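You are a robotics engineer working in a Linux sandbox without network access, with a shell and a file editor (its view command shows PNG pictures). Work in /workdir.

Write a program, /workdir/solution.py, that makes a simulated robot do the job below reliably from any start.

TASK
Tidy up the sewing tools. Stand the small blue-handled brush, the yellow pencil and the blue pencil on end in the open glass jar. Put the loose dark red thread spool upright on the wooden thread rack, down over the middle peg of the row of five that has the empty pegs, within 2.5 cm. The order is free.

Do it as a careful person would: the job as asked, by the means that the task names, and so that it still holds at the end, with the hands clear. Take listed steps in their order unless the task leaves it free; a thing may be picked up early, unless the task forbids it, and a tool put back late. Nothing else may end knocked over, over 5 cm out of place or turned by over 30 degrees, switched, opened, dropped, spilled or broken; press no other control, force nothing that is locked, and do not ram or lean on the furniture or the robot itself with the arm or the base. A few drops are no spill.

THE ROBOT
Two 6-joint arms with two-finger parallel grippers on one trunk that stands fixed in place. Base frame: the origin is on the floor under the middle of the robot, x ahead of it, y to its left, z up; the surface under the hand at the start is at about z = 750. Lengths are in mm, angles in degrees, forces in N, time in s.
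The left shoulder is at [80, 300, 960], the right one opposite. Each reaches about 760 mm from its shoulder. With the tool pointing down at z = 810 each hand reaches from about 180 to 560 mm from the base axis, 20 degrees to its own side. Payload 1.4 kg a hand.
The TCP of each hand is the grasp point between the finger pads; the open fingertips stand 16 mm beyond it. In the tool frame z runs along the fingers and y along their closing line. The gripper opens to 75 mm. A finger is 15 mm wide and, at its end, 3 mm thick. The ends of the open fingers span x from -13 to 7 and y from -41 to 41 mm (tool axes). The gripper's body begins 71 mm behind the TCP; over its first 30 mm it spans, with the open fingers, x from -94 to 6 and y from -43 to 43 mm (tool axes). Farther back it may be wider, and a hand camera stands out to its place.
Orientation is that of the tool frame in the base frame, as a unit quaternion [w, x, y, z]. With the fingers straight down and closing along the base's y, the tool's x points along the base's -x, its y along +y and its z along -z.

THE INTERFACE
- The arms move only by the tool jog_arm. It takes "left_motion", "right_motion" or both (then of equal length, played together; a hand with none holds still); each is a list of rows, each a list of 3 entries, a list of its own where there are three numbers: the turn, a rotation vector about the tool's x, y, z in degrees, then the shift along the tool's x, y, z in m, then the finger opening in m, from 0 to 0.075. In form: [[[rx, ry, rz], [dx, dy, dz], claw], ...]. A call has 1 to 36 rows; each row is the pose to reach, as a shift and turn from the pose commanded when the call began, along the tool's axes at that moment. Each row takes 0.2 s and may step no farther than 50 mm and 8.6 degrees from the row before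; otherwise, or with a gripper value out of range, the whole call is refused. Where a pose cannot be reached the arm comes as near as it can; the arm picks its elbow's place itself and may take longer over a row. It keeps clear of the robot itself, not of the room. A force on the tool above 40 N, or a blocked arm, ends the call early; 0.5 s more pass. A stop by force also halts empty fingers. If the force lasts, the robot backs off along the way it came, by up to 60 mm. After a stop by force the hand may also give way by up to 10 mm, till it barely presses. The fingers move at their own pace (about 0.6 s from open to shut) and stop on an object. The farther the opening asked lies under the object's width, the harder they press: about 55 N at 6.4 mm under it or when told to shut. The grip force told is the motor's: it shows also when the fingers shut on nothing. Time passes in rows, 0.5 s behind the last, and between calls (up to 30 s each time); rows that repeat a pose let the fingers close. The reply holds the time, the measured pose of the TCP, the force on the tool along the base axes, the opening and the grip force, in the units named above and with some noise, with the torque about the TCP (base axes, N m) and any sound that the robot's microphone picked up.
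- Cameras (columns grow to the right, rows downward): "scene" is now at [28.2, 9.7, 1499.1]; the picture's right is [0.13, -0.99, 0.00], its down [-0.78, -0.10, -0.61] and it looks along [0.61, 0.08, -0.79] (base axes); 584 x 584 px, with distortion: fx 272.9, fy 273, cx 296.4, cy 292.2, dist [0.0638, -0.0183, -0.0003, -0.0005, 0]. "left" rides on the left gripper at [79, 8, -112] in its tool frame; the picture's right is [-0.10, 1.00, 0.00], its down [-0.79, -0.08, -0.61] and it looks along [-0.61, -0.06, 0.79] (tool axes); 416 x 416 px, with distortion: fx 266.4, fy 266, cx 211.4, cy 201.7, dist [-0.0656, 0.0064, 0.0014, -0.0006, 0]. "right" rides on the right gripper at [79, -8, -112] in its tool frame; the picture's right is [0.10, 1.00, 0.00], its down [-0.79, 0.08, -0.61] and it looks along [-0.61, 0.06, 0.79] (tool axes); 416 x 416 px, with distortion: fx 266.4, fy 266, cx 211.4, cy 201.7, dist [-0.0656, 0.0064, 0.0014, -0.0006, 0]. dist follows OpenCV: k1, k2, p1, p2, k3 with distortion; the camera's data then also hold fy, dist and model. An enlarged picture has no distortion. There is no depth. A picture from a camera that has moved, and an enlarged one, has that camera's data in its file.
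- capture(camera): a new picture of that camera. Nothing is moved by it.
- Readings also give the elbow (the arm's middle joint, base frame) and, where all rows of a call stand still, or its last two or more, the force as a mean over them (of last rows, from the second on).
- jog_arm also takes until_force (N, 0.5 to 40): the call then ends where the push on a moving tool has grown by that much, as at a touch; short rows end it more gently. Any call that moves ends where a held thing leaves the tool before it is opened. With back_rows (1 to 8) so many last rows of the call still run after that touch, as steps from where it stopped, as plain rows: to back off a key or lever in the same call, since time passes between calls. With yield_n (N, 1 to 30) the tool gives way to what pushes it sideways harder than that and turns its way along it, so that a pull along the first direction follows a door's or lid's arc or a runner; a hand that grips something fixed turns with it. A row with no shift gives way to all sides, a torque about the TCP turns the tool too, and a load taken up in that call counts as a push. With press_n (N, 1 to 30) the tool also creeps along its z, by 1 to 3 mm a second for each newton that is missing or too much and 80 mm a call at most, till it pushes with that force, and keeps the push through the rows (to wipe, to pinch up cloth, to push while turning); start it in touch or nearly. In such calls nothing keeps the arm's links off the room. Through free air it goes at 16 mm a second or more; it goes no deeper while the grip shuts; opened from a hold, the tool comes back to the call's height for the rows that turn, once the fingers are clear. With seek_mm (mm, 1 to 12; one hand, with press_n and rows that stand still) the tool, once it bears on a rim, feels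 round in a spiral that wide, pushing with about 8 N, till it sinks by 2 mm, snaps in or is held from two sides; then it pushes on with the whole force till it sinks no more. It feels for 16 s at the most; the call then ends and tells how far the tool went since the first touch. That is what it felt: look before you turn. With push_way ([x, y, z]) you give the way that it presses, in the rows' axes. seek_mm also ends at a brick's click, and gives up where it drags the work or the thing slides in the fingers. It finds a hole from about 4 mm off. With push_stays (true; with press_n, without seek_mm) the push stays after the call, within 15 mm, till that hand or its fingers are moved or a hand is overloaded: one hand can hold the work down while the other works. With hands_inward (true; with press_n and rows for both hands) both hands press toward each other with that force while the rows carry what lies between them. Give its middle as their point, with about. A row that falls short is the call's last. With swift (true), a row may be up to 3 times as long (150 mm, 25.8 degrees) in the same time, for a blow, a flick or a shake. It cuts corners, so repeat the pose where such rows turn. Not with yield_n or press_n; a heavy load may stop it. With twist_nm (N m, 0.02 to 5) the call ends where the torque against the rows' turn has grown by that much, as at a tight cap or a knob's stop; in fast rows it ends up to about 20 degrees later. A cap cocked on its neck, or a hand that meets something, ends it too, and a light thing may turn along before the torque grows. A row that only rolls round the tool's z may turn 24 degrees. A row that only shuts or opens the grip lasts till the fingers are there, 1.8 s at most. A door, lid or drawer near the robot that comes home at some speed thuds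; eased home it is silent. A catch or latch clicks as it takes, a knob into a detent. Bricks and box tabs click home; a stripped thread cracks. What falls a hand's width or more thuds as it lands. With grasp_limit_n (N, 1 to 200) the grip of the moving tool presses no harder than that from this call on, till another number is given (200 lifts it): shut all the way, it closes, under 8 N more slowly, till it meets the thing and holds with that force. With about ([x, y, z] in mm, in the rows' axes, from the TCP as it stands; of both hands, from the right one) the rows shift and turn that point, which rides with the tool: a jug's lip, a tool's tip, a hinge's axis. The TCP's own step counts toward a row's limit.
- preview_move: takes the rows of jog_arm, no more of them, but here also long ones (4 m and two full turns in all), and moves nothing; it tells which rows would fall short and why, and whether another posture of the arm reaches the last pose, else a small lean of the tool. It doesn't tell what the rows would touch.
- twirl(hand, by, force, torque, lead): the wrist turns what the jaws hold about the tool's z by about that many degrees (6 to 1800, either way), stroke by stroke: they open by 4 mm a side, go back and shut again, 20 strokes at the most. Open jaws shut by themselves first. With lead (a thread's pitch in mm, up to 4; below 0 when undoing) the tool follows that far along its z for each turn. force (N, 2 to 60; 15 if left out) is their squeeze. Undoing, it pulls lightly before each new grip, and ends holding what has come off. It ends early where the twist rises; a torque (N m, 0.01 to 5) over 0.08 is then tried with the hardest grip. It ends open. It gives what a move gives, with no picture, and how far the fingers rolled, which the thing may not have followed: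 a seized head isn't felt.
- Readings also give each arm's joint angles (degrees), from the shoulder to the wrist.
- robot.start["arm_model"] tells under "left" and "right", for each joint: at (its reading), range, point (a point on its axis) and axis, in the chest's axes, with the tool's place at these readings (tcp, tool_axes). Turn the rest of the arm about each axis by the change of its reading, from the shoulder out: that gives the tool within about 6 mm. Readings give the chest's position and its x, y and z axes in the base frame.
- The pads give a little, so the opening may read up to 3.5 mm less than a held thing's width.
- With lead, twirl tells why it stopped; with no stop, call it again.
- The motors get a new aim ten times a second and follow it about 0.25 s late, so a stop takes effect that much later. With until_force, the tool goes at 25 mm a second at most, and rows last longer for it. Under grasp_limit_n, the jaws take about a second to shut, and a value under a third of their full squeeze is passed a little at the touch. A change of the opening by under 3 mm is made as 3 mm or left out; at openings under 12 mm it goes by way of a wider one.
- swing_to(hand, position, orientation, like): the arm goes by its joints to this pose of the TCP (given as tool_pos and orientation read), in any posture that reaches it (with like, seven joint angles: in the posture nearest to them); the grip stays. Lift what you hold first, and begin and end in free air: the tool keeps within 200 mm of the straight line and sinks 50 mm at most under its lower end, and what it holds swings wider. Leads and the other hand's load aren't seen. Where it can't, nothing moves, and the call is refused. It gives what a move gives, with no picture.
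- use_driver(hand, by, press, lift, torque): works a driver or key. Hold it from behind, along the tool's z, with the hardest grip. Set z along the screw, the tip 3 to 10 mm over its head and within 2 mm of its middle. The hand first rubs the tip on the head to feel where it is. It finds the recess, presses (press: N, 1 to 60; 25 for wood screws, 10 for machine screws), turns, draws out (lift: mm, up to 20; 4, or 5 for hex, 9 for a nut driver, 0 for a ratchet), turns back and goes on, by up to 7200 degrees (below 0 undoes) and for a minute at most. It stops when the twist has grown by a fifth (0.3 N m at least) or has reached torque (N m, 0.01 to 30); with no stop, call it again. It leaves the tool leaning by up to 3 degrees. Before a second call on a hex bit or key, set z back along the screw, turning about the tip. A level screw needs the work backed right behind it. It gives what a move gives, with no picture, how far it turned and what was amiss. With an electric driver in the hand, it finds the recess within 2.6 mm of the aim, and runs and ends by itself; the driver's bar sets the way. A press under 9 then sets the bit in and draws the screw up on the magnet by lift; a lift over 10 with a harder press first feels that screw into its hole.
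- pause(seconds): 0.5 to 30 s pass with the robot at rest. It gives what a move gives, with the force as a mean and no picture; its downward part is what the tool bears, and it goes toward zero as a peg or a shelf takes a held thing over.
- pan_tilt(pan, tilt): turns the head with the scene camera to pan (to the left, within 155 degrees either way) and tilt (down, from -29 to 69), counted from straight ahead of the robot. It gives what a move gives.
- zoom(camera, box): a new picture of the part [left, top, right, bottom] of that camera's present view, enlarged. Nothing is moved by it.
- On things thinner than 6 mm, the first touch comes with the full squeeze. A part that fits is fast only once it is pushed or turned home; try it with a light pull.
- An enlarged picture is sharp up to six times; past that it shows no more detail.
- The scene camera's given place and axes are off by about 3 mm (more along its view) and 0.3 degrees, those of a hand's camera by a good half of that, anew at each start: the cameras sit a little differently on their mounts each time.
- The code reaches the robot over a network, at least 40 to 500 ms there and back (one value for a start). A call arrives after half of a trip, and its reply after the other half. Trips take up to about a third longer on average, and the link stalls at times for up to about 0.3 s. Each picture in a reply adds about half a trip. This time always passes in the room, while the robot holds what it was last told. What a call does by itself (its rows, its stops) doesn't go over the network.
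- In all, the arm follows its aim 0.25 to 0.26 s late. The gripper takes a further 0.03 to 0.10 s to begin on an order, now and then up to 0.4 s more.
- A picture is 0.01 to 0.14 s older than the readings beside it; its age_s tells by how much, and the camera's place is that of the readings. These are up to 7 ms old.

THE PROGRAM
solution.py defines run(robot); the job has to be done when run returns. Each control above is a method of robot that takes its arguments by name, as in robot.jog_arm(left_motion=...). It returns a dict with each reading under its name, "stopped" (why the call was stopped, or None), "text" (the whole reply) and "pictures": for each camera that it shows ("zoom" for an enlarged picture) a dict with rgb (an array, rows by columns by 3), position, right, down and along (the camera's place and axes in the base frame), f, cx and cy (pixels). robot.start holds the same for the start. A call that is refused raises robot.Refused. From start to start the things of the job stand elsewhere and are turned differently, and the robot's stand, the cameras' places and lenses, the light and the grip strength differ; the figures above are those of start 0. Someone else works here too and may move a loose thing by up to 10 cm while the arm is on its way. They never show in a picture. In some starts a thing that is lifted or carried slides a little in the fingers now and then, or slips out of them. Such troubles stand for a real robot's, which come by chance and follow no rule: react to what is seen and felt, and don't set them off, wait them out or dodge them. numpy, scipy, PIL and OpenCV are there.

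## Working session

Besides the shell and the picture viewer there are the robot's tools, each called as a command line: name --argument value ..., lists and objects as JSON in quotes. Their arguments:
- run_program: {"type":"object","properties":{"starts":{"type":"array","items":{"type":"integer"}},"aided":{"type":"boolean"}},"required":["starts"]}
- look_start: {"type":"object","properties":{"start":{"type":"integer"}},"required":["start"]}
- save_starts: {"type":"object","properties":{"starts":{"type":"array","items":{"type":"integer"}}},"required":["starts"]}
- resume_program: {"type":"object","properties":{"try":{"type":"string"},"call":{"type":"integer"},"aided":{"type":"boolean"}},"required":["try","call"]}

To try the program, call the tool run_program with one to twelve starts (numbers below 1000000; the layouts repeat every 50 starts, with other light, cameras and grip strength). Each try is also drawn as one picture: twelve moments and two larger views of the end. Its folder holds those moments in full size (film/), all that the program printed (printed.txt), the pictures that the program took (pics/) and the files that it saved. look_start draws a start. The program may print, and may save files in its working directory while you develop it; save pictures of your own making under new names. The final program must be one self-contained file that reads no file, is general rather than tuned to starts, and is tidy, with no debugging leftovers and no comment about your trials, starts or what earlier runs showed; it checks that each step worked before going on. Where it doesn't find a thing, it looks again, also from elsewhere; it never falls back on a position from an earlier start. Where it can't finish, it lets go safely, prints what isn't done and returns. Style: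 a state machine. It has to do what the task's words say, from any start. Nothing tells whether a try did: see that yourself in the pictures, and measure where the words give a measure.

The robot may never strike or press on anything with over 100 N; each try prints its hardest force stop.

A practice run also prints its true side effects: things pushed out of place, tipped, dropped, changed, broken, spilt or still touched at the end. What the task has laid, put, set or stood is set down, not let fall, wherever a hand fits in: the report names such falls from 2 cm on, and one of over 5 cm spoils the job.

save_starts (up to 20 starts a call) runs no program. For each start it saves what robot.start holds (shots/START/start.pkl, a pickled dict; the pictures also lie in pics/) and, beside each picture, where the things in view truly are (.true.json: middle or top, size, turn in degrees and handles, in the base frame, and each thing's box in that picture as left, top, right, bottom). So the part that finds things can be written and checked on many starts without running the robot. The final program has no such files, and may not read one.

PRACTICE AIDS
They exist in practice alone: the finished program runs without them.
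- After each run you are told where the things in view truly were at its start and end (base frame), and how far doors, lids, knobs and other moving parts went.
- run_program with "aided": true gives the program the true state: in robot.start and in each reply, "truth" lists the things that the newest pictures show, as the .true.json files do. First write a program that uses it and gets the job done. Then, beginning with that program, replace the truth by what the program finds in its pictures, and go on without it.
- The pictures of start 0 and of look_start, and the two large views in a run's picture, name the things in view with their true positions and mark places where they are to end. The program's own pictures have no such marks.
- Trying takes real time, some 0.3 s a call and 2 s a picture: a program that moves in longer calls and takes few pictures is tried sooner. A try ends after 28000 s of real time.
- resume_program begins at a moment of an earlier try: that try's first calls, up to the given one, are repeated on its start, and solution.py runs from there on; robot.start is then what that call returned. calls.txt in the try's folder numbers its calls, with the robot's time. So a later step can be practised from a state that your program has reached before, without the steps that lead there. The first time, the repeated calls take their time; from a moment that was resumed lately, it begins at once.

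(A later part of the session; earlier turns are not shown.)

run_program --starts '[1,0,3,16]'

```text
start 1: the program ran to its end; ended at 312 s after 142 calls; force stops 0; side effects: none; picture: runs/012_start1/film.png
truly, at the start (base frame, mm): lint brush middle [364.0, -58.0, 753.0], turned -34.0 degrees; button jar middle [658.0, -227.0, 796.0], turned 140.0 degrees; pencil middle [531.0, -91.0, 754.0], turned 71.0 degrees; pencil middle [546.0, -291.0, 754.0], turned 90.0 degrees; thread spool middle [500.0, 260.0, 778.0], turned 90.0 degrees; free thread peg top [498.0, 120.0, 762.0], turned -90.0 degrees; thread spool middle [420.0, 500.0, 778.0], turned 90.0 degrees; thread spool middle [542.0, 200.0, 790.0], turned 129.0 degrees; thread spool middle [542.0, 160.0, 790.0], turned 46.0 degrees; thread spool middle [542.0, 120.0, 790.0], turned -161.0 degrees; thread spool middle [498.0, 40.0, 790.0], turned -61.0 degrees; thread stand middle [520.0, 120.0, 773.0], turned -90.0 degrees; thread spool middle [542.0, 80.0, 790.0], turned -27.0 degrees; thread spool middle [420.0, 600.0, 778.0], turned 90.0 degrees; thread spool middle [542.0, 40.0, 790.0], turned -136.0 degrees; bobbin middle [618.0, 135.0, 760.0], turned 90.0 degrees
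truly, at the end (base frame, mm): lint brush middle [664.0, -221.0, 807.0], turned -154.0 degrees; button jar middle [658.0, -227.0, 796.0], turned 140.0 degrees; pencil middle [531.0, -91.0, 754.0], turned 71.0 degrees; pencil middle [672.0, -227.0, 831.0], turned 24.0 degrees; thread spool middle [498.0, 120.0, 790.0], turned 90.0 degrees; free thread peg top [498.0, 120.0, 762.0], turned -90.0 degrees; thread spool middle [420.0, 500.0, 778.0], turned 90.0 degrees; thread spool middle [420.0, 600.0, 778.0], turned 90.0 degrees; monitor middle [535.0, -780.0, 962.0], turned 90.0 degrees
truly, parts that move: bobbin box lid turns from 0 (shut) to 120 (open) degrees: -0 at the start, -0 to -0 on the way, -0 at the end; remote button one slides from 0 (shut) to 2 (open) mm: -0 at the start, -0 to -0 on the way, -0 at the end; remote button two slides from 0 (shut) to 2 (open) mm: -0 at the start, -0 to -0 on the way, -0 at the end; stitch dial turns from 0 (shut) to 180 (open) degrees: 0 at the start, 0 to 0 on the way, 0 at the end; handwheel turns from 0 (shut) to 360 (open) degrees: 0 at the start, 0 to 0 on the way, 0 at the end; stitch length dial turns from 0 (shut) to 240 (open) degrees: 150 at the start, 150 to 150 on the way, 150 at the end; green clip jaw turns from 0 (shut) to 32 (open) degrees: -0 at the start, -0 to -0 on the way, -0 at the end; red clip jaw turns from 0 (shut) to 32 (open) degrees: -0 at the start, -0 to -0 on the way, -0 at the end

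start 0: the program ran to its end; ended at 422 s after 181 calls; force stops 0; side effects: none; picture: runs/012_start0/film.png
truly, at the start (base frame, mm): lint brush middle [394.0, 13.0, 753.0], turned -124.0 degrees; button jar middle [644.0, -186.0, 796.0], turned 91.0 degrees; pencil middle [473.0, -5.0, 754.0], turned 82.0 degrees; pencil middle [564.0, -149.0, 754.0], turned -76.0 degrees; thread spool middle [550.0, 310.0, 778.0], turned 90.0 degrees; free thread peg top [548.0, 170.0, 762.0], turned -90.0 degrees; thread spool middle [592.0, 250.0, 790.0], turned 129.0 degrees; thread spool middle [592.0, 210.0, 790.0], turned 46.0 degrees; thread stand middle [570.0, 170.0, 773.0], turned -90.0 degrees; thread spool middle [592.0, 170.0, 790.0], turned -161.0 degrees; thread spool middle [592.0, 130.0, 790.0], turned -27.0 degrees; thread spool middle [548.0, 90.0, 790.0], turned -61.0 degrees; button middle [637.0, -198.0, 756.0], turned 85.0 degrees; button middle [637.0, -174.0, 756.0], turned 89.0 degrees; thread spool middle [592.0, 90.0, 790.0], turned -136.0 degrees; button middle [658.0, -186.0, 756.0], turned 35.0 degrees
truly, at the end (base frame, mm): lint brush middle [655.0, -181.0, 806.0], turned 42.0 degrees; button jar middle [644.0, -186.0, 796.0], turned 91.0 degrees; pencil middle [473.0, -5.0, 754.0], turned 82.0 degrees; pencil middle [559.0, -206.0, 754.0], turned -78.0 degrees; thread spool middle [550.0, 310.0, 778.0], turned 90.0 degrees; free thread peg top [548.0, 170.0, 762.0], turned -90.0 degrees; button middle [637.0, -174.0, 756.0], turned 89.0 degrees; button middle [637.0, -198.0, 756.0], turned 84.0 degrees; button middle [660.0, -184.0, 756.0], turned 35.0 degrees; loose pin middle [679.0, 7.0, 755.0],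 turned -88.0 degrees; loose pin middle [664.0, 19.0, 755.0], turned -86.0 degrees; loose pin middle [705.0, 8.0, 755.0], turned -100.0 degrees; pin dish middle [687.0, 15.0, 759.0], turned 85.0 degrees; loose pin middle [676.0, 23.0, 755.0], turned 72.0 degrees; loose pin middle [711.0, 9.0, 755.0], turned 78.0 degrees; loose pin middle [695.0, 23.0, 755.0], turned 69.0 degrees
truly, parts that move: bobbin box lid turns from 0 (shut) to 120 (open) degrees: -0 at the start, -0 to -0 on the way, -0 at the end; handwheel turns from 0 (shut) to 360 (open) degrees: 0 at the start, 0 to 0 on the way, 0 at the end; remote button one slides from 0 (shut) to 2 (open) mm: -0 at the start, -0 to -0 on the way, -0 at the end; stitch dial turns from 0 (shut) to 180 (open) degrees: 0 at the start, 0 to 0 on the way, 0 at the end; stitch length dial turns from 0 (shut) to 240 (open) degrees: 150 at the start, 150 to 150 on the way, 150 at the end; winder spindle turns from 0 (shut) to 360 (open) degrees: -0 at the start, -0 to -0 on the way, -0 at the end; red clip jaw turns from 0 (shut) to 32 (open) degrees: -0 at the start, -0 to -0 on the way, -0 at the end

start 3: the program ran to its end; ended at 418 s after 194 calls; force stops 0; side effects: none; picture: runs/012_start3/film.png
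truly, at the start (base frame, mm): lint brush middle [360.0, 33.0, 753.0], turned 139.0 degrees; button jar middle [549.0, -207.0, 796.0], turned 86.0 degrees; pencil middle [377.0, -34.0, 754.0], turned 179.0 degrees; pencil middle [443.0, -297.0, 754.0], turned 13.0 degrees; thread spool middle [450.0, 310.0, 778.0], turned 90.0 degrees; free thread peg top [448.0, 170.0, 762.0], turned -90.0 degrees; thread spool middle [492.0, 250.0, 790.0], turned 129.0 degrees; thread spool middle [492.0, 210.0, 790.0], turned 46.0 degrees; thread spool middle [492.0, 170.0, 790.0], turned -161.0 degrees; thread stand middle [470.0, 170.0, 773.0], turned -90.0 degrees; button middle [541.0, -219.0, 756.0], turned 80.0 degrees; button middle [543.0, -194.0, 756.0], turned 83.0 degrees; thread spool middle [492.0, 130.0, 790.0], turned -27.0 degrees; button middle [563.0, -208.0, 756.0], turned 29.0 degrees; thread spool middle [448.0, 90.0, 790.0], turned -61.0 degrees; bobbin middle [568.0, 185.0, 760.0], turned 90.0 degrees
truly, at the end (base frame, mm): lint brush middle [551.0, -197.0, 804.0], turned -155.0 degrees; button jar middle [549.0, -207.0, 796.0], turned 86.0 degrees; pencil middle [556.0, -213.0, 833.0], turned -177.0 degrees; pencil middle [562.0, -203.0, 831.0], turned 37.0 degrees; thread spool middle [448.0, 171.0, 790.0], turned 89.0 degrees; free thread peg top [448.0, 170.0, 762.0], turned -90.0 degrees; thread spool middle [370.0, 550.0, 778.0], turned 90.0 degrees; thread spool middle [370.0, 650.0, 778.0], turned 90.0 degrees; monitor middle [485.0, -730.0, 962.0], turned 90.0 degrees; remote button two middle [559.0, -484.0, 766.0], slid to -0.0 (shut 0.0, open 2.0); remote next button middle [570.0, -498.0, 766.0], slid to -0.0 (shut 0.0, open 2.0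); remote button one middle [573.0, -473.0, 766.0], slid to -0.0 (shut 0.0, open 2.0); remote control middle [575.0, -490.0, 759.0], turned -142.0 degrees; thread spool middle [492.0, 250.0, 790.0], turned 129.0 degrees; thread spool middle [492.0, 210.0, 790.0], turned 46.0 degrees; handwheel middle [678.0, -539.0, 976.0], turned to 0.0 degrees (shut 0.0, open 360.0)
truly, parts that move: remote button two slides from 0 (shut) to 2 (open) mm: -0 at the start, -0 to -0 on the way, -0 at the end; remote next button slides from 0 (shut) to 2 (open) mm: -0 at the start, -0 to -0 on the way, -0 at the end; remote ok button slides from 0 (shut) to 2 (open) mm: -0 at the start, -0 to -0 on the way, -0 at the end; iron heat dial turns from 0 (shut) to 270 (open) degrees: 0 at the start, 0 to 0 on the way, 0 at the end; remote button one slides from 0 (shut) to 2 (open) mm: -0 at the start, -0 to -0 on the way, -0 at the end; remote back button slides from 0 (shut) to 2 (open) mm: -0 at the start, -0 to -0 on the way, -0 at the end; bobbin box lid turns from 0 (shut) to 120 (open) degrees: -0 at the start, -0 to -0 on the way, -0 at the end; remote power button slides from 0 (shut) to 2 (open) mm: -0 at the start, -0 to -0 on the way, -0 at the end

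start 16: the program ran to its end; ended at 483 s after 213 calls; force stops 0; side effects: none; picture: runs/012_start16/film.png
truly, at the start (base frame, mm): lint brush middle [493.0, -148.0, 753.0], turned -121.0 degrees; button jar middle [650.0, -210.0, 796.0], turned 17.0 degrees; pencil middle [459.0, -61.0, 754.0], turned 2.0 degrees; pencil middle [540.0, -346.0, 754.0], turned -49.0 degrees; thread spool middle [500.0, 260.0, 778.0], turned 90.0 degrees; free thread peg top [498.0, 120.0, 762.0], turned -90.0 degrees; monitor power button middle [365.0, -745.0, 888.0], slid to -0.0 (shut 0.0, open 2.0); thread spool middle [420.0, 500.0, 778.0], turned 90.0 degrees; thread spool middle [542.0, 200.0, 790.0], turned 129.0 degrees; thread spool middle [542.0, 160.0, 790.0], turned 46.0 degrees; thread spool middle [542.0, 120.0, 790.0], turned -161.0 degrees; thread stand middle [520.0, 120.0, 773.0], turned -90.0 degrees; thread spool middle [542.0, 80.0, 790.0], turned -27.0 degrees; thread spool middle [498.0, 40.0, 790.0], turned -61.0 degrees; thread spool middle [420.0, 600.0, 778.0], turned 90.0 degrees; monitor middle [535.0, -780.0, 962.0], turned 90.0 degrees
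truly, at the end (base frame, mm): lint brush middle [661.0, -206.0, 807.0], turned 4.0 degrees; button jar middle [650.0, -210.0, 796.0], turned 17.0 degrees; pencil middle [652.0, -195.0, 831.0], turned 53.0 degrees; pencil middle [658.0, -200.0, 831.0], turned 54.0 degrees; thread spool middle [497.0, 121.0, 790.0], turned 89.0 degrees; free thread peg top [498.0, 120.0, 762.0], turned -90.0 degrees; thread spool middle [420.0, 500.0, 778.0], turned 90.0 degrees; thread spool middle [420.0, 600.0, 778.0], turned 90.0 degrees; monitor middle [535.0, -780.0, 962.0], turned 90.0 degrees; remote control middle [625.0, -540.0, 759.0], turned -142.0 degrees
truly, parts that move: monitor power button slides from 0 (shut) to 2 (open) mm: -0 at the start, -0 to -0 on the way, -0 at the end; bobbin box lid turns from 0 (shut) to 120 (open) degrees: -0 at the start, -0 to -0 on the way, -0 at the end; remote button one slides from 0 (shut) to 2 (open) mm: -0 at the start, -0 to -0 on the way, -0 at the end; remote button two slides from 0 (shut) to 2 (open) mm: -0 at the start, -0 to -0 on the way, -0 at the end; stitch dial turns from 0 (shut) to 180 (open) degrees: 0 at the start, 0 to 0 on the way, 0 at the end; handwheel turns from 0 (shut) to 360 (open) degrees: 0 at the start, 0 to 0 on the way, 0 at the end; stitch length dial turns from 0 (shut) to 240 (open) degrees: 150 at the start, 150 to 150 on the way, 150 at the end; green clip jaw turns from 0 (shut) to 32 (open) degrees: -0 at the start, -0 to -0 on the way, -0 at the end
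```

```bash
cd /workdir; ls runs | tail -8; cut -c1-220 runs/012_start0/out.txt | head -150
```

```text
011_start1
011_start16
011_start3
011_start9
012_start0
012_start1
012_start16
012_start3
[0] prepare brush
[32] look brush
   spool score 1.6242528
   seen {'brus': [387, 17, 754], 'yell': [557, -145, 754], 'blue': [465, 1, 754], 'spoo': [537, 315, 778]} jar [ 641.2 -178.7  750. ] others 6 pegs 0 done []
[40] select brush
[40] approach brush right [386.6  16.6 765. ] (57, 0) o34 REST [400. -50. 765.]
[41] confirm brush
   confirm Rod([414.9  59.9 754. ] [-54.7 -83.7   0. ]) Rod([414.6  59.2 754. ] [-55.1 -83.5   0. ])
[42] grasp brush
   down [ 2.2  0.2 -1.4] 1.4 [-4.1, -1.6, 4.5]
   gripped 8.8
[46] lay_down brush
[50] look brush
   standing brush 0 [29.6] 0.29560852 0.0
   spool score 1.6222291
   seen {'brus': [397, -47, 754], 'yell': [558, -144, 754], 'blue': [466, 3, 754], 'spoo': [537, 316, 778]} jar [ 642.  -176.9  750. ] others 6 pegs 0 done []
[61] select brush
[61] approach brush right [397.9 -93.8 765.3] (-89, -25) o34 
[62] confirm brush
   confirm Rod([396.6   4.5 754. ] [   0.2 -100.     0. ]) Rod([396.4   4.4 754. ] [   1.5 -100.     0. ])
[63] grasp brush
   down [ 0.9 -3.  -3. ] 3.1 [-3.2, -2.9, 7.2]
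   gripped 8.8
[67] show brush
   show 8.8 Rod([81.1  4.1 65.5] [-84.   -0.  -54.2]) Rod([83.4  0.  53.9] [-89.6   0.  -44.4])
[70] insert brush
   goal [ 637.5 -182.6  861.3] Rod([ 637.5 -178.   757. ] [ 7.9  3.7 99.6])
   insert [-0.2 -0.2  2.7] [1.3, -0.5, 1.6]
   insert [-1.3 -0.7 -1.2] [-0.1, 0.1, 1.5]
   insert [-1.   0.3 -1.3] [0.6, 0.9, 1.6]
   insert [-1.4 -0.3 -1.7] [0.2, -0.8, 2.3]
[75] release brush
[79] look brush
   standing brush 0 [85.7 62.2] 0.9326744 0.98637927
   spool score 1.6265563
   seen {'brus': [685, -2, 754], 'yell': [558, -144, 754], 'blue': [466, 4, 754], 'spoo': [537, 317, 778]} jar [ 641.7 -176.8  750. ] others 6 pegs 0 done []
[89] select brush
[89] approach brush left [635.6   4.  765.2] (-7, 45) o34 REST [500.   -0.  765.2]
[91] confirm brush
   confirm None Rod([735.8  -8.2 754. ] [-99.3  12.1   0. ])
Setback in confirm: the brush isn't seen where it was
[92] recover brush
[93] look brush
   standing brush 0 [83.3 59.1] 0.8934539 0.93133944
   spool score 1.6542141
   seen {'brus': [686, 2, 754], 'yell': [558, -140, 754], 'blue': [465, 7, 754], 'spoo': [536, 323, 778]} jar [ 643.  -174.3  750. ] others 6 pegs 0 done []
[104] select brush
[104] approach brush left [636.    7.9 765.2] (-7, 45) o34 REST [500.   -0.  765.2]
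[106] confirm brush
   confirm None Rod([736.2  -4.  754. ] [-99.3  11.8   0. ])
[107] grasp brush
   down [-9.9 -1.3 -1.5] 8.1 [-7.1, 3.9, 3.1]
Setback in grasp: the fingers came down on something
[109] recover brush
[110] look brush
   standing brush 0 [83.2 59.5] 0.8950235 0.9323041
   spool score 1.6437783
   seen {'brus': [648, 114, 754], 'yell': [559, -141, 754], 'blue': [465, 7, 754], 'spoo': [536, 322, 778]} jar [ 643.2 -174.3  750. ] others 6 pegs 0 done []
[121] select brush
[121] approach yellow pencil left [544.3 -88.5 765.2] (-75, 45) o32 REST [420.  -95.8 765.2]
[123] confirm yellow pencil
   confirm Rod([538.5 -57.5 754. ] [ 26.4 -96.4   0. ]) Rod([535.9 -57.8 754. ] [ 26.4 -96.5   0. ])
[124] grasp yellow pencil
   down [-0.9  0.4 -1.3] 1.6 [-5.2, 5.5, 3.6]
   gripped 0.0
Setback in grasp: the fingers closed to 0.0 mm
[127] recover yellow pencil
[129] look yellow pencil
   standing brush 0 [79.2 62.1] 0.8566177 0.99037564
   spool score 1.672339
   seen {'brus': [677, 4, 754], 'yell': [556, -197, 754], 'blue': [465, 8, 754], 'spoo': [536, 325, 778]} jar [ 643.3 -173.2  750. ] others 6 pegs 0 done []
[140] select yellow pencil
[140] approach brush left [640.6   8.7 765.2] (-8, 45) o34 REST [520.   11.7 765.2]
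[142] confirm brush
   confirm None Rod([727.5  -3.2 754. ] [-99.1  13.6   0. ])
Setback in confirm: the brush isn't seen where it was
[143] recover brush
[144] look brush
   standing brush 0 [79.4 62.3] 0.85937566 0.9897543
   spool score 1.6602538
   seen {'brus': [647, 115, 754], 'yell': [557, -197, 754], 'blue': [465, 8, 754], 'spoo': [536, 324, 778]} jar [ 643.7 -173.2  750. ] others 0 pegs 6 done []
[155] select brush
[155] approach yellow pencil right [ 550.4 -169.5  765.5] (103, 5) o32 
[157] confirm yellow pencil
   confirm Rod([ 538.2 -107.9  754. ] [ 23.2 -97.3   0. ]) Rod([ 537.5 -112.9  754. ] [ 22.1 -97.5   0. ])
[158] grasp yellow pencil
   down [ 2.1  3.3 -2.4] 2.2 [9.4, 2.2, 5.5]
   gripped 6.0
[162] show yellow pencil
Setback in show: no clear way
[162] recover yellow pencil
[162] lay_down yellow pencil
[166] look yellow pencil
   standing yellow pencil 1 [12.6  0. ] 0.1255282 3.7070684e-05
   standing brush 0 [79.5 62.4] 0.86245847 0.99037373
   spool score 1.6659976
   seen {'brus': [648, 116, 754], 'yell': [555, -196, 754], 'blue': [465, 8, 754], 'spoo': [536, 326, 778]} jar [ 644.4 -172.9  750. ] others 0 pegs 6 done []
[177] select yellow pencil
[177] approach yellow pencil right [ 549.  -168.7  765.5] (103, 5) o32 
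[179] confirm yellow pencil
   confirm Rod([533.4 -94.4 754. ] [ 23.2 -97.3   0. ]) Rod([ 535.9 -112.2  754. ] [ 22.5 -97.4   0. ])
Setback in confirm: the yellow pencil isn't seen where it was
[180] recover yellow pencil
[181] look yellow pencil
Setback in look: no clear way
[181] recover yellow pencil
[181] look yellow pencil
Setback in look: no clear way
[181] recover yellow pencil
[181] look yellow pencil
Setback in look: no clear way
[181] recover yellow pencil
[181] look yellow pencil
Setback in look: no clear way
[181] recover yellow pencil
[181] look yellow pencil
Setback in look: no clear way
[181] recover yellow pencil
[181] look yellow pencil
Setback in look: no clear way
[181] recover yellow pencil
[181] look yellow pencil
Setback in look: no clear way
[181] recover yellow pencil
[181] look yellow pencil
Setback in look: no clear way
[181] recover yellow pencil
[181] look yellow pencil
Setback in look: no clear way
[181] recover yellow pencil
[181] look yellow pencil
Setback in look: no clear way
[181] recover yellow pencil
[181] look yellow pencil
Setback in look: no clear way
[181] recover yellow pencil
[181] look yellow pencil
Setback in look: no clear way
[181] recover yellow pencil
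[181] look yellow pencil
Setback in look: no clear way
[181] recover yellow pencil
[181] look yellow pencil
Setback in look: no clear way
[181] recover yellow pencil
[181] look yellow pencil
Setback in look: no clear way
[181] recover yellow pencil
[181] look yellow pencil
Setback in look: no clear way
```

```bash
cd /workdir; wc -l src/*.py; cat src/e_job.py
```

```text
  499 src/a_base.py
  161 src/b_sight.py
  423 src/c_find.py
  238 src/d_plan.py
  368 src/e_job.py
 1689 total


# ------------------------------------------------------------------------- the state machine

class Setback(Exception):
    """A step didn't work out. The state machine recovers and looks again."""


def need(condition, complaint):
    if not condition:
        raise Setback(complaint)


class Job:
    """Each state is a method that does one step, checks it and returns the next state.

    prepare > look > select > approach > confirm > grasp, and from there
        a stick:          show > insert > release > look
        the spool:        aim > thread > release > look
        an awkward grip:  lay_down > look
    select leads to search where a thing is missing and to finish where nothing is left to try.
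    A setback in any state leads to recover.
    """

    ORDER = (*STICKS, SPOOL)
    ATTEMPTS, SETBACKS, TRIES_IN_HAND = 10, 40, 6

    # Tool poses as x, y, z, yaw and pitch (degrees), for the right arm; the left mirrors them.
    HOME = (230, -470, 1000, -45, 10)
    CALIBRATION_STOPS = [(420, -260, 905, 0, 0), (430, -200, 890, 70, -15), (420, -300, 885, -60, -15),
                         (470, -270, 900, 20, 35), (400, -150, 890, 20, -10), (390, -340, 890, 0, -15),
                         (440, -120, 900, -40, 0)]
    SEARCH_STOPS = [(440, -300, 930, 0, 0), (420, -70, 930, 20, 0), (400, -250, 930, -70, 0),
                    (400, -200, 930, 90, 0), (560, -330, 950, 15, 25), (560, -80, 960, 20, 25)]

    def __init__(self, robot):
        self.robot = robot
        calibration = Calibration()
        self.left, self.right = (Arm(robot, side, calibration) for side in ("left", "right"))
        self.sight, self.world = Sight(robot, calibration), World()
        self.planner = Planner(self.world, self.sight)
        self.attempts = dict.fromkeys(self.ORDER, 0)
        self.setbacks = self.tries = 0
        self.lifted, self.done = set(), set()
        self.kind, self.arm = self.ORDER[0], self.right
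        self.pickup = self.rest = self.goal = self.held = self.doubted = None
        self.side_looks = []

    def run(self):
        state = self.prepare
        while state is not None:
            try:
                state = state()
            except (Setback, self.robot.Refused) as setback:
                print(f"Setback in {state.__name__}: {setback}")
                self.setbacks += 1
                state = self.recover if self.setbacks < self.SETBACKS else self.finish

    # ----- moves

    def check_move(self, arm, completed):
        if self.held is not None and arm is self.arm:
            need(self.holding(), f"the {self.kind.name} slipped out")
        need(completed, f"the move ended early ({arm.reply['stopped']})")

    def travel(self, arm, target):
        carrying = self.held is not None and arm is self.arm
        path = self.planner.route(arm, target, *((self.held, self.kind) if carrying else ()))
        need(path is not None, "no clear way")
        self.check_move(arm, arm.follow(path))

    def glide(self, target, speed=80.0):
        self.check_move(self.arm, self.arm.glide(target, speed))

    @staticmethod
    def station(arm, x, y, z, yaw, pitch):
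        return pose([x, y * arm.kin.sense, z], tool_axes(yaw * arm.kin.sense * DEG, pitch * DEG))

    def tour(self, arm, stops):
        """Hand pictures from those of the stops that can be reached."""
        arm.claw = 75.0
        for stop in stops:
            path = self.planner.route(arm, self.station(arm, *stop))
            if path is not None:
                self.check_move(arm, arm.follow(path))
                yield self.sight.hand(arm)

    def park(self):
        for arm in (self.right, self.left):
            if arm.miss(self.station(arm, *self.HOME)) > 30:
                self.travel(arm, self.station(arm, *self.HOME))

    def holding(self):
        return self.kind.width - 5.5 < self.arm.opening < self.kind.width + 4

    # ----- seeing

    def locate(self, views, wood):
        """Fill in from these views whatever is not known yet."""
        world, area = self.world, (Sight.MAP_ROWS, Sight.MAP_COLUMNS)
        if world.jar is None:
            world.jar = find_jar(Sheet(views, pose(UP * RING_Z), *area), wood)
        if world.rack is None:
            world.rack, full_pegs = find_rack(views, wood, *area) or (None, [])
            world.full_pegs = world.full_pegs or full_pegs
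        standing = self.jar_contents() if world.jar is not None else {}
        views = [view.without([rod.skin() for rod in standing.values()], 6) for view in views]
        sheet = Sheet(views, pose(UP * STICK_Z), *area)
        for kind in STICKS:
            if world.things[kind] is None:
                lying = find_stick(sheet, wood, kind)
                world.things[kind] = lying or standing.get(kind)
                self.mark(kind, lying is None and (kind in standing or kind in self.done))
        if world.things[SPOOL] is None:
            spool = world.things[SPOOL] = find_spool(sheet, wood, views[0].eye, world)
            if spool is not None and world.rack is not None:
                self.mark(SPOOL, spool.way[2] > 0.9 and np.linalg.norm(spool.end - world.rack[:3, 3]) < 7)

    def jar_contents(self):
        """Those of the sticks that have been lifted which now stand in the jar."""
        jar, contents = self.world.jar, {}
        kinds = [kind for kind in reversed(STICKS) if kind in self.lifted]
        if kinds:
            looks = [(self.sight.scene(level(jar, JAR_TOP), 130), self.sight.wood["scene"])]
            looks += [(view, wood) for view, wood, jar_then in self.side_looks if math.dist(jar, jar_then) < 8]
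            for kind in kinds:
                alike = [rod.skin() for other, rod in contents.items() if other.paint == kind.paint]
                rod = find_standing([(view.without(alike, 1), wood) for view, wood in looks], kind, jar)
                if rod is not None:
                    contents[kind] = rod
        return contents

    def mark(self, kind, done):
        (self.done.add if done else self.done.discard)(kind)

    def known(self, kind):
        place = self.world.rack if kind is SPOOL else self.world.jar
        return place is not None and (kind in self.done or self.world.things[kind] is not None)

    # ----- states

    def prepare(self):
        """Map the table, and let each arm learn from it where its hand truly is."""
        self.park()
        self.sight.aim_head()
        self.sight.make_map(self.sight.survey())
        for arm in (self.left, self.right):
            matches = 0
            for _, matched in self.tour(arm, self.CALIBRATION_STOPS):
                matches += matched
                if matches == 4:
                    break
            self.park()
        return self.look

    def look(self):
        """With the arms out of the way, find everything anew and see what is done."""
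        self.park()
        world, wood, views = self.world, self.sight.wood["scene"], self.sight.survey()
        world.jar = world.rack = None
        world.things = dict.fromkeys(world.things)
        self.locate(views, wood)
        tops = spool_tops(Sheet(views, pose(UP * (TABLE + SPOOL_LENGTH)), Sight.MAP_ROWS, Sight.MAP_COLUMNS), wood)
        own = world.racked_spools() + [rod for rod in world.things.values() if rod is not None]
        world.other_spools = [Rod(level(top, TABLE), UP, SPOOL_LENGTH, SPOOL_RADIUS) for top in tops
                              if all(rod.distance(top) > 12 for rod in own)]
        return self.select

    def select(self):
        """Choose the next thing, the arm and the grasp."""
        for kind in self.ORDER:
            if kind in self.done or self.attempts[kind] >= self.ATTEMPTS:
                continue
            self.kind = kind
            if not self.known(kind):
                self.attempts[kind] += 2
                return self.search
            arms = (self.left, self.right) if kind is SPOOL else (self.right, self.left)
            self.pickup, self.rest = self.planner.plan(arms, kind, self.world.things[kind])
            if self.pickup is not None:
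                self.attempts[kind] += 1
                self.arm = self.pickup.arm
                return self.approach
        return self.finish

    def search(self):
        """Look with the hands' cameras for what the scene camera didn't show."""
        for arm in (self.left, self.right) if self.kind is SPOOL else (self.right, self.left):
            for view, _ in self.tour(arm, self.SEARCH_STOPS):
                self.locate([view], self.sight.wood[arm.side])
                if self.known(self.kind):
                    self.park()
                    return self.select
            self.park()
        self.attempts[self.kind] += 3
        return self.look

    def approach(self):
        self.arm.claw = min(self.pickup.opening + 20.0, 75.0)
        self.travel(self.arm, self.pickup.over)
        return self.confirm

    def confirm(self):
        """See from just above that the thing is still there, and centre the grasp on it.

        Where the hand's camera can't make it out, the scene camera has to show it there twice.
        """
        kind, expected = self.kind, self.world.things[self.kind]
        view, wood = self.sight.hand(self.arm)[0], self.sight.wood[self.arm.side]
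        sheet = Sheet.around([view], level(expected.middle, STICK_Z), 150)
        if kind is SPOOL:
            rod = find_spool(sheet, wood, view.eye, self.world)
        else:
            rod = find_stick(sheet, wood, kind, expected)
        print("   confirm", rod, expected)
        if rod is None and self.doubted is not None and self.doubted.apart(expected) < 6:
            rod = expected
        self.doubted = expected if rod is None else None
        need(rod is not None and rod.apart(expected) < 15, f"the {kind.name} isn't seen where it was")
        motion = slide(expected, rod)
        self.world.things[kind], self.pickup = expected.moved(motion), self.pickup.moved(motion)
        return self.grasp

    def grasp(self):
        """Go down round the thing, shut the fingers and lift it."""
        arm, visit, kind = self.arm, self.pickup, self.kind
        arm.claw = visit.opening
        self.glide(shifted(visit.down, UP * (45 if kind is SPOOL else 16)))
        self.glide(shifted(visit.down, -UP * kind.press), 50)
        tool, height = arm.pose, arm.pose[2, 3] - visit.down[2, 3]
        print("   down", (inverse(visit.down) @ arm.pose)[:3, 3], round(height, 1), arm.reply[arm.side + "_force"])
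        need(height < 7, "the fingers came down on something")
        arm.grip(0)
        print("   gripped", arm.opening)
        need(self.holding(), f"the fingers closed to {arm.opening:.1f} mm")
        rod = self.world.things[kind].moved(inverse(shifted(tool, -UP * height) if kind.press else tool))
        self.held = Rod(rod.end * [1, 0, 1], unit(rod.way * [1, 0, 1]), rod.length, rod.radius)
        self.lifted.add(kind)
        self.tries = 0
        self.glide(visit.over)
        if self.rest is not None:
            return self.lay_down
        return self.aim if kind is SPOOL else self.show

    def lay_down(self):
        """Set the held thing on the table."""
        self.travel(self.arm, self.rest.over)
        self.glide(shifted(self.rest.down, -UP * 3), 50)
        self.arm.grip(self.rest.opening)
        self.held = None
        self.glide(self.rest.over)
        return self.look

    def plan_goal(self):
        self.tries += 1
        need(self.tries <= self.TRIES_IN_HAND, f"the {self.kind.name} doesn't go into its place")
        self.goal = self.planner.delivery(self.arm, self.kind, self.held, self.tries - 1)[1]
        need(self.goal is not None, f"the {self.kind.name} can't be brought to its place in this grip")

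    def show(self):
        """Beside the jar, see how the stick sits in the fingers and where the jar is now."""
        arm, world, wood = self.arm, self.world, self.sight.wood["scene"]
        beside = self.planner.showing(arm, self.kind, self.held)
        need(beside is not None, "there is no room beside the jar")
        self.travel(arm, beside)
        view = self.sight.scene((level(world.jar, JAR_TOP) + beside[:3, 3]) / 2, 170).without(arm.solids(), 0)
        jar = find_jar(Sheet.around([view], level(world.jar, RING_Z), 50), wood)
        need(jar is not None and math.dist(jar, world.jar) < 8, "the jar isn't seen where it was")
        world.jar = jar
        held = find_held_stick(view, wood, self.kind, arm.pose, self.held)
        print("   show", arm.opening, held, self.held)
        self.held = held or self.held
        return self.insert

    def insert(self):
        """Lower the stick through the jar's mouth, in steps that show if it meets anything."""
        self.plan_goal()
        over, down = self.goal.over, self.goal.down
        print("   goal", down[:3, 3], foot_first(self.held).moved(down))
        self.travel(self.arm, over)
        for part in (0.3, 0.55, 0.8, 1.0):
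            target = over + part * (down - over)
            self.glide(target, 60)
            print("   insert", self.arm.pose[:3, 3] - target[:3, 3], self.arm.reply[self.arm.side + "_force"])
            if self.arm.miss(target) > (8 if part < 1 else 12):
                self.glide(over, 60)
                return self.show
        return self.release

    def aim(self):
        """Bring the spool's hole just over the peg, measuring both in the hand's pictures."""
        arm, world = self.arm, self.world
        self.plan_goal()
        if self.tries == 1:
            self.travel(arm, self.goal.over)
        for _ in range(6):
            view = self.sight.hand(arm)[0]
            self.held = fit_held_spool(view, arm.pose, self.held) or self.held
            spool = foot_first(self.held).moved(arm.pose)
            rack = fit_rack(view.without([spool.skin()]), world.rack, world.full_pegs)
            need(rack is not None, "the rack isn't seen where it was")
            world.rack = rack
            self.goal = self.planner.delivery(arm, SPOOL, self.held)[1] or self.goal
            off = spool.end - carry(rack, UP * (PEG_TOP - BOARD_Z))
            print("   aim", off, spool.way * 57)
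            if math.hypot(*off[:2]) < 1.3 and off[2] < 9 and spool.way[2] > math.cos(3 * DEG):
                break
            self.glide(shifted(self.goal.down, UP * (PEG_TOP - BOARD_Z + max(off[2] / 2, 5))), 40)
        return self.thread

    def thread(self):
        """Lower the spool over the peg, in steps that show if it sits on the peg's top."""
        for height in (26, 13, -1):
            target = shifted(self.goal.down, UP * height)
            self.glide(target, 30)
            print("   thread", self.arm.pose[:3, 3] - target[:3, 3], self.arm.reply[self.arm.side + "_force"])
            if self.arm.pose[2, 3] - target[2, 3] > 6:
                self.glide(shifted(self.goal.down, UP * (PEG_TOP - BOARD_Z + 10)), 40)
                return self.aim
        return self.release

    def release(self):
        """Open, draw the hand back and, at the jar, take a picture from the side."""
        arm = self.arm
        self.world.things[self.kind] = self.held.moved(arm.pose)
        arm.grip(self.goal.opening)
        self.held = None
        self.glide(arm.pose @ pose([0, 0, -80]))
        if self.kind is not SPOOL:
            arm.grip(70)
            self.side_looks = [(self.sight.hand(arm)[0], self.sight.wood[arm.side], self.world.jar)]
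        return self.look

    def recover(self):
        """Take what is held back to where it came from; with an empty hand, get clear."""
        if self.sight.map is None:
            return self.prepare
        if self.held is not None and self.holding():
            self.rest = self.pickup
            return self.lay_down
        self.held = None
        if self.arm.opening < self.kind.width + 5:
            self.arm.grip(self.kind.width + 10)
        if self.arm.pose[2, 3] < JAR_TOP + 60:
            self.arm.glide(self.arm.pose @ pose([0, 0, -50]))
        return self.look

    def finish(self):
        """Let go of anything still held where it can't fall, clear the hands and report."""
        try:
            if self.held is not None and self.holding():
                for _ in range(30):
                    lower = shifted(self.arm.pose, -UP * 10)
                    if not self.arm.glide(lower, 40) or self.arm.miss(lower) > 6:
                        break
                self.arm.grip(self.kind.width + 15)
                self.arm.glide(self.arm.pose @ pose([0, 0, -60]))
            self.held = None
            self.park()
        except (Setback, self.robot.Refused) as setback:
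            print(f"The arms are not parked: {setback}")
        left = [kind.name for kind in self.ORDER if kind not in self.done]
        print("Not done: " + ", ".join(left) if left else "All four things are in their places.")
        return None


def run(robot):
    Job(robot).run()
```

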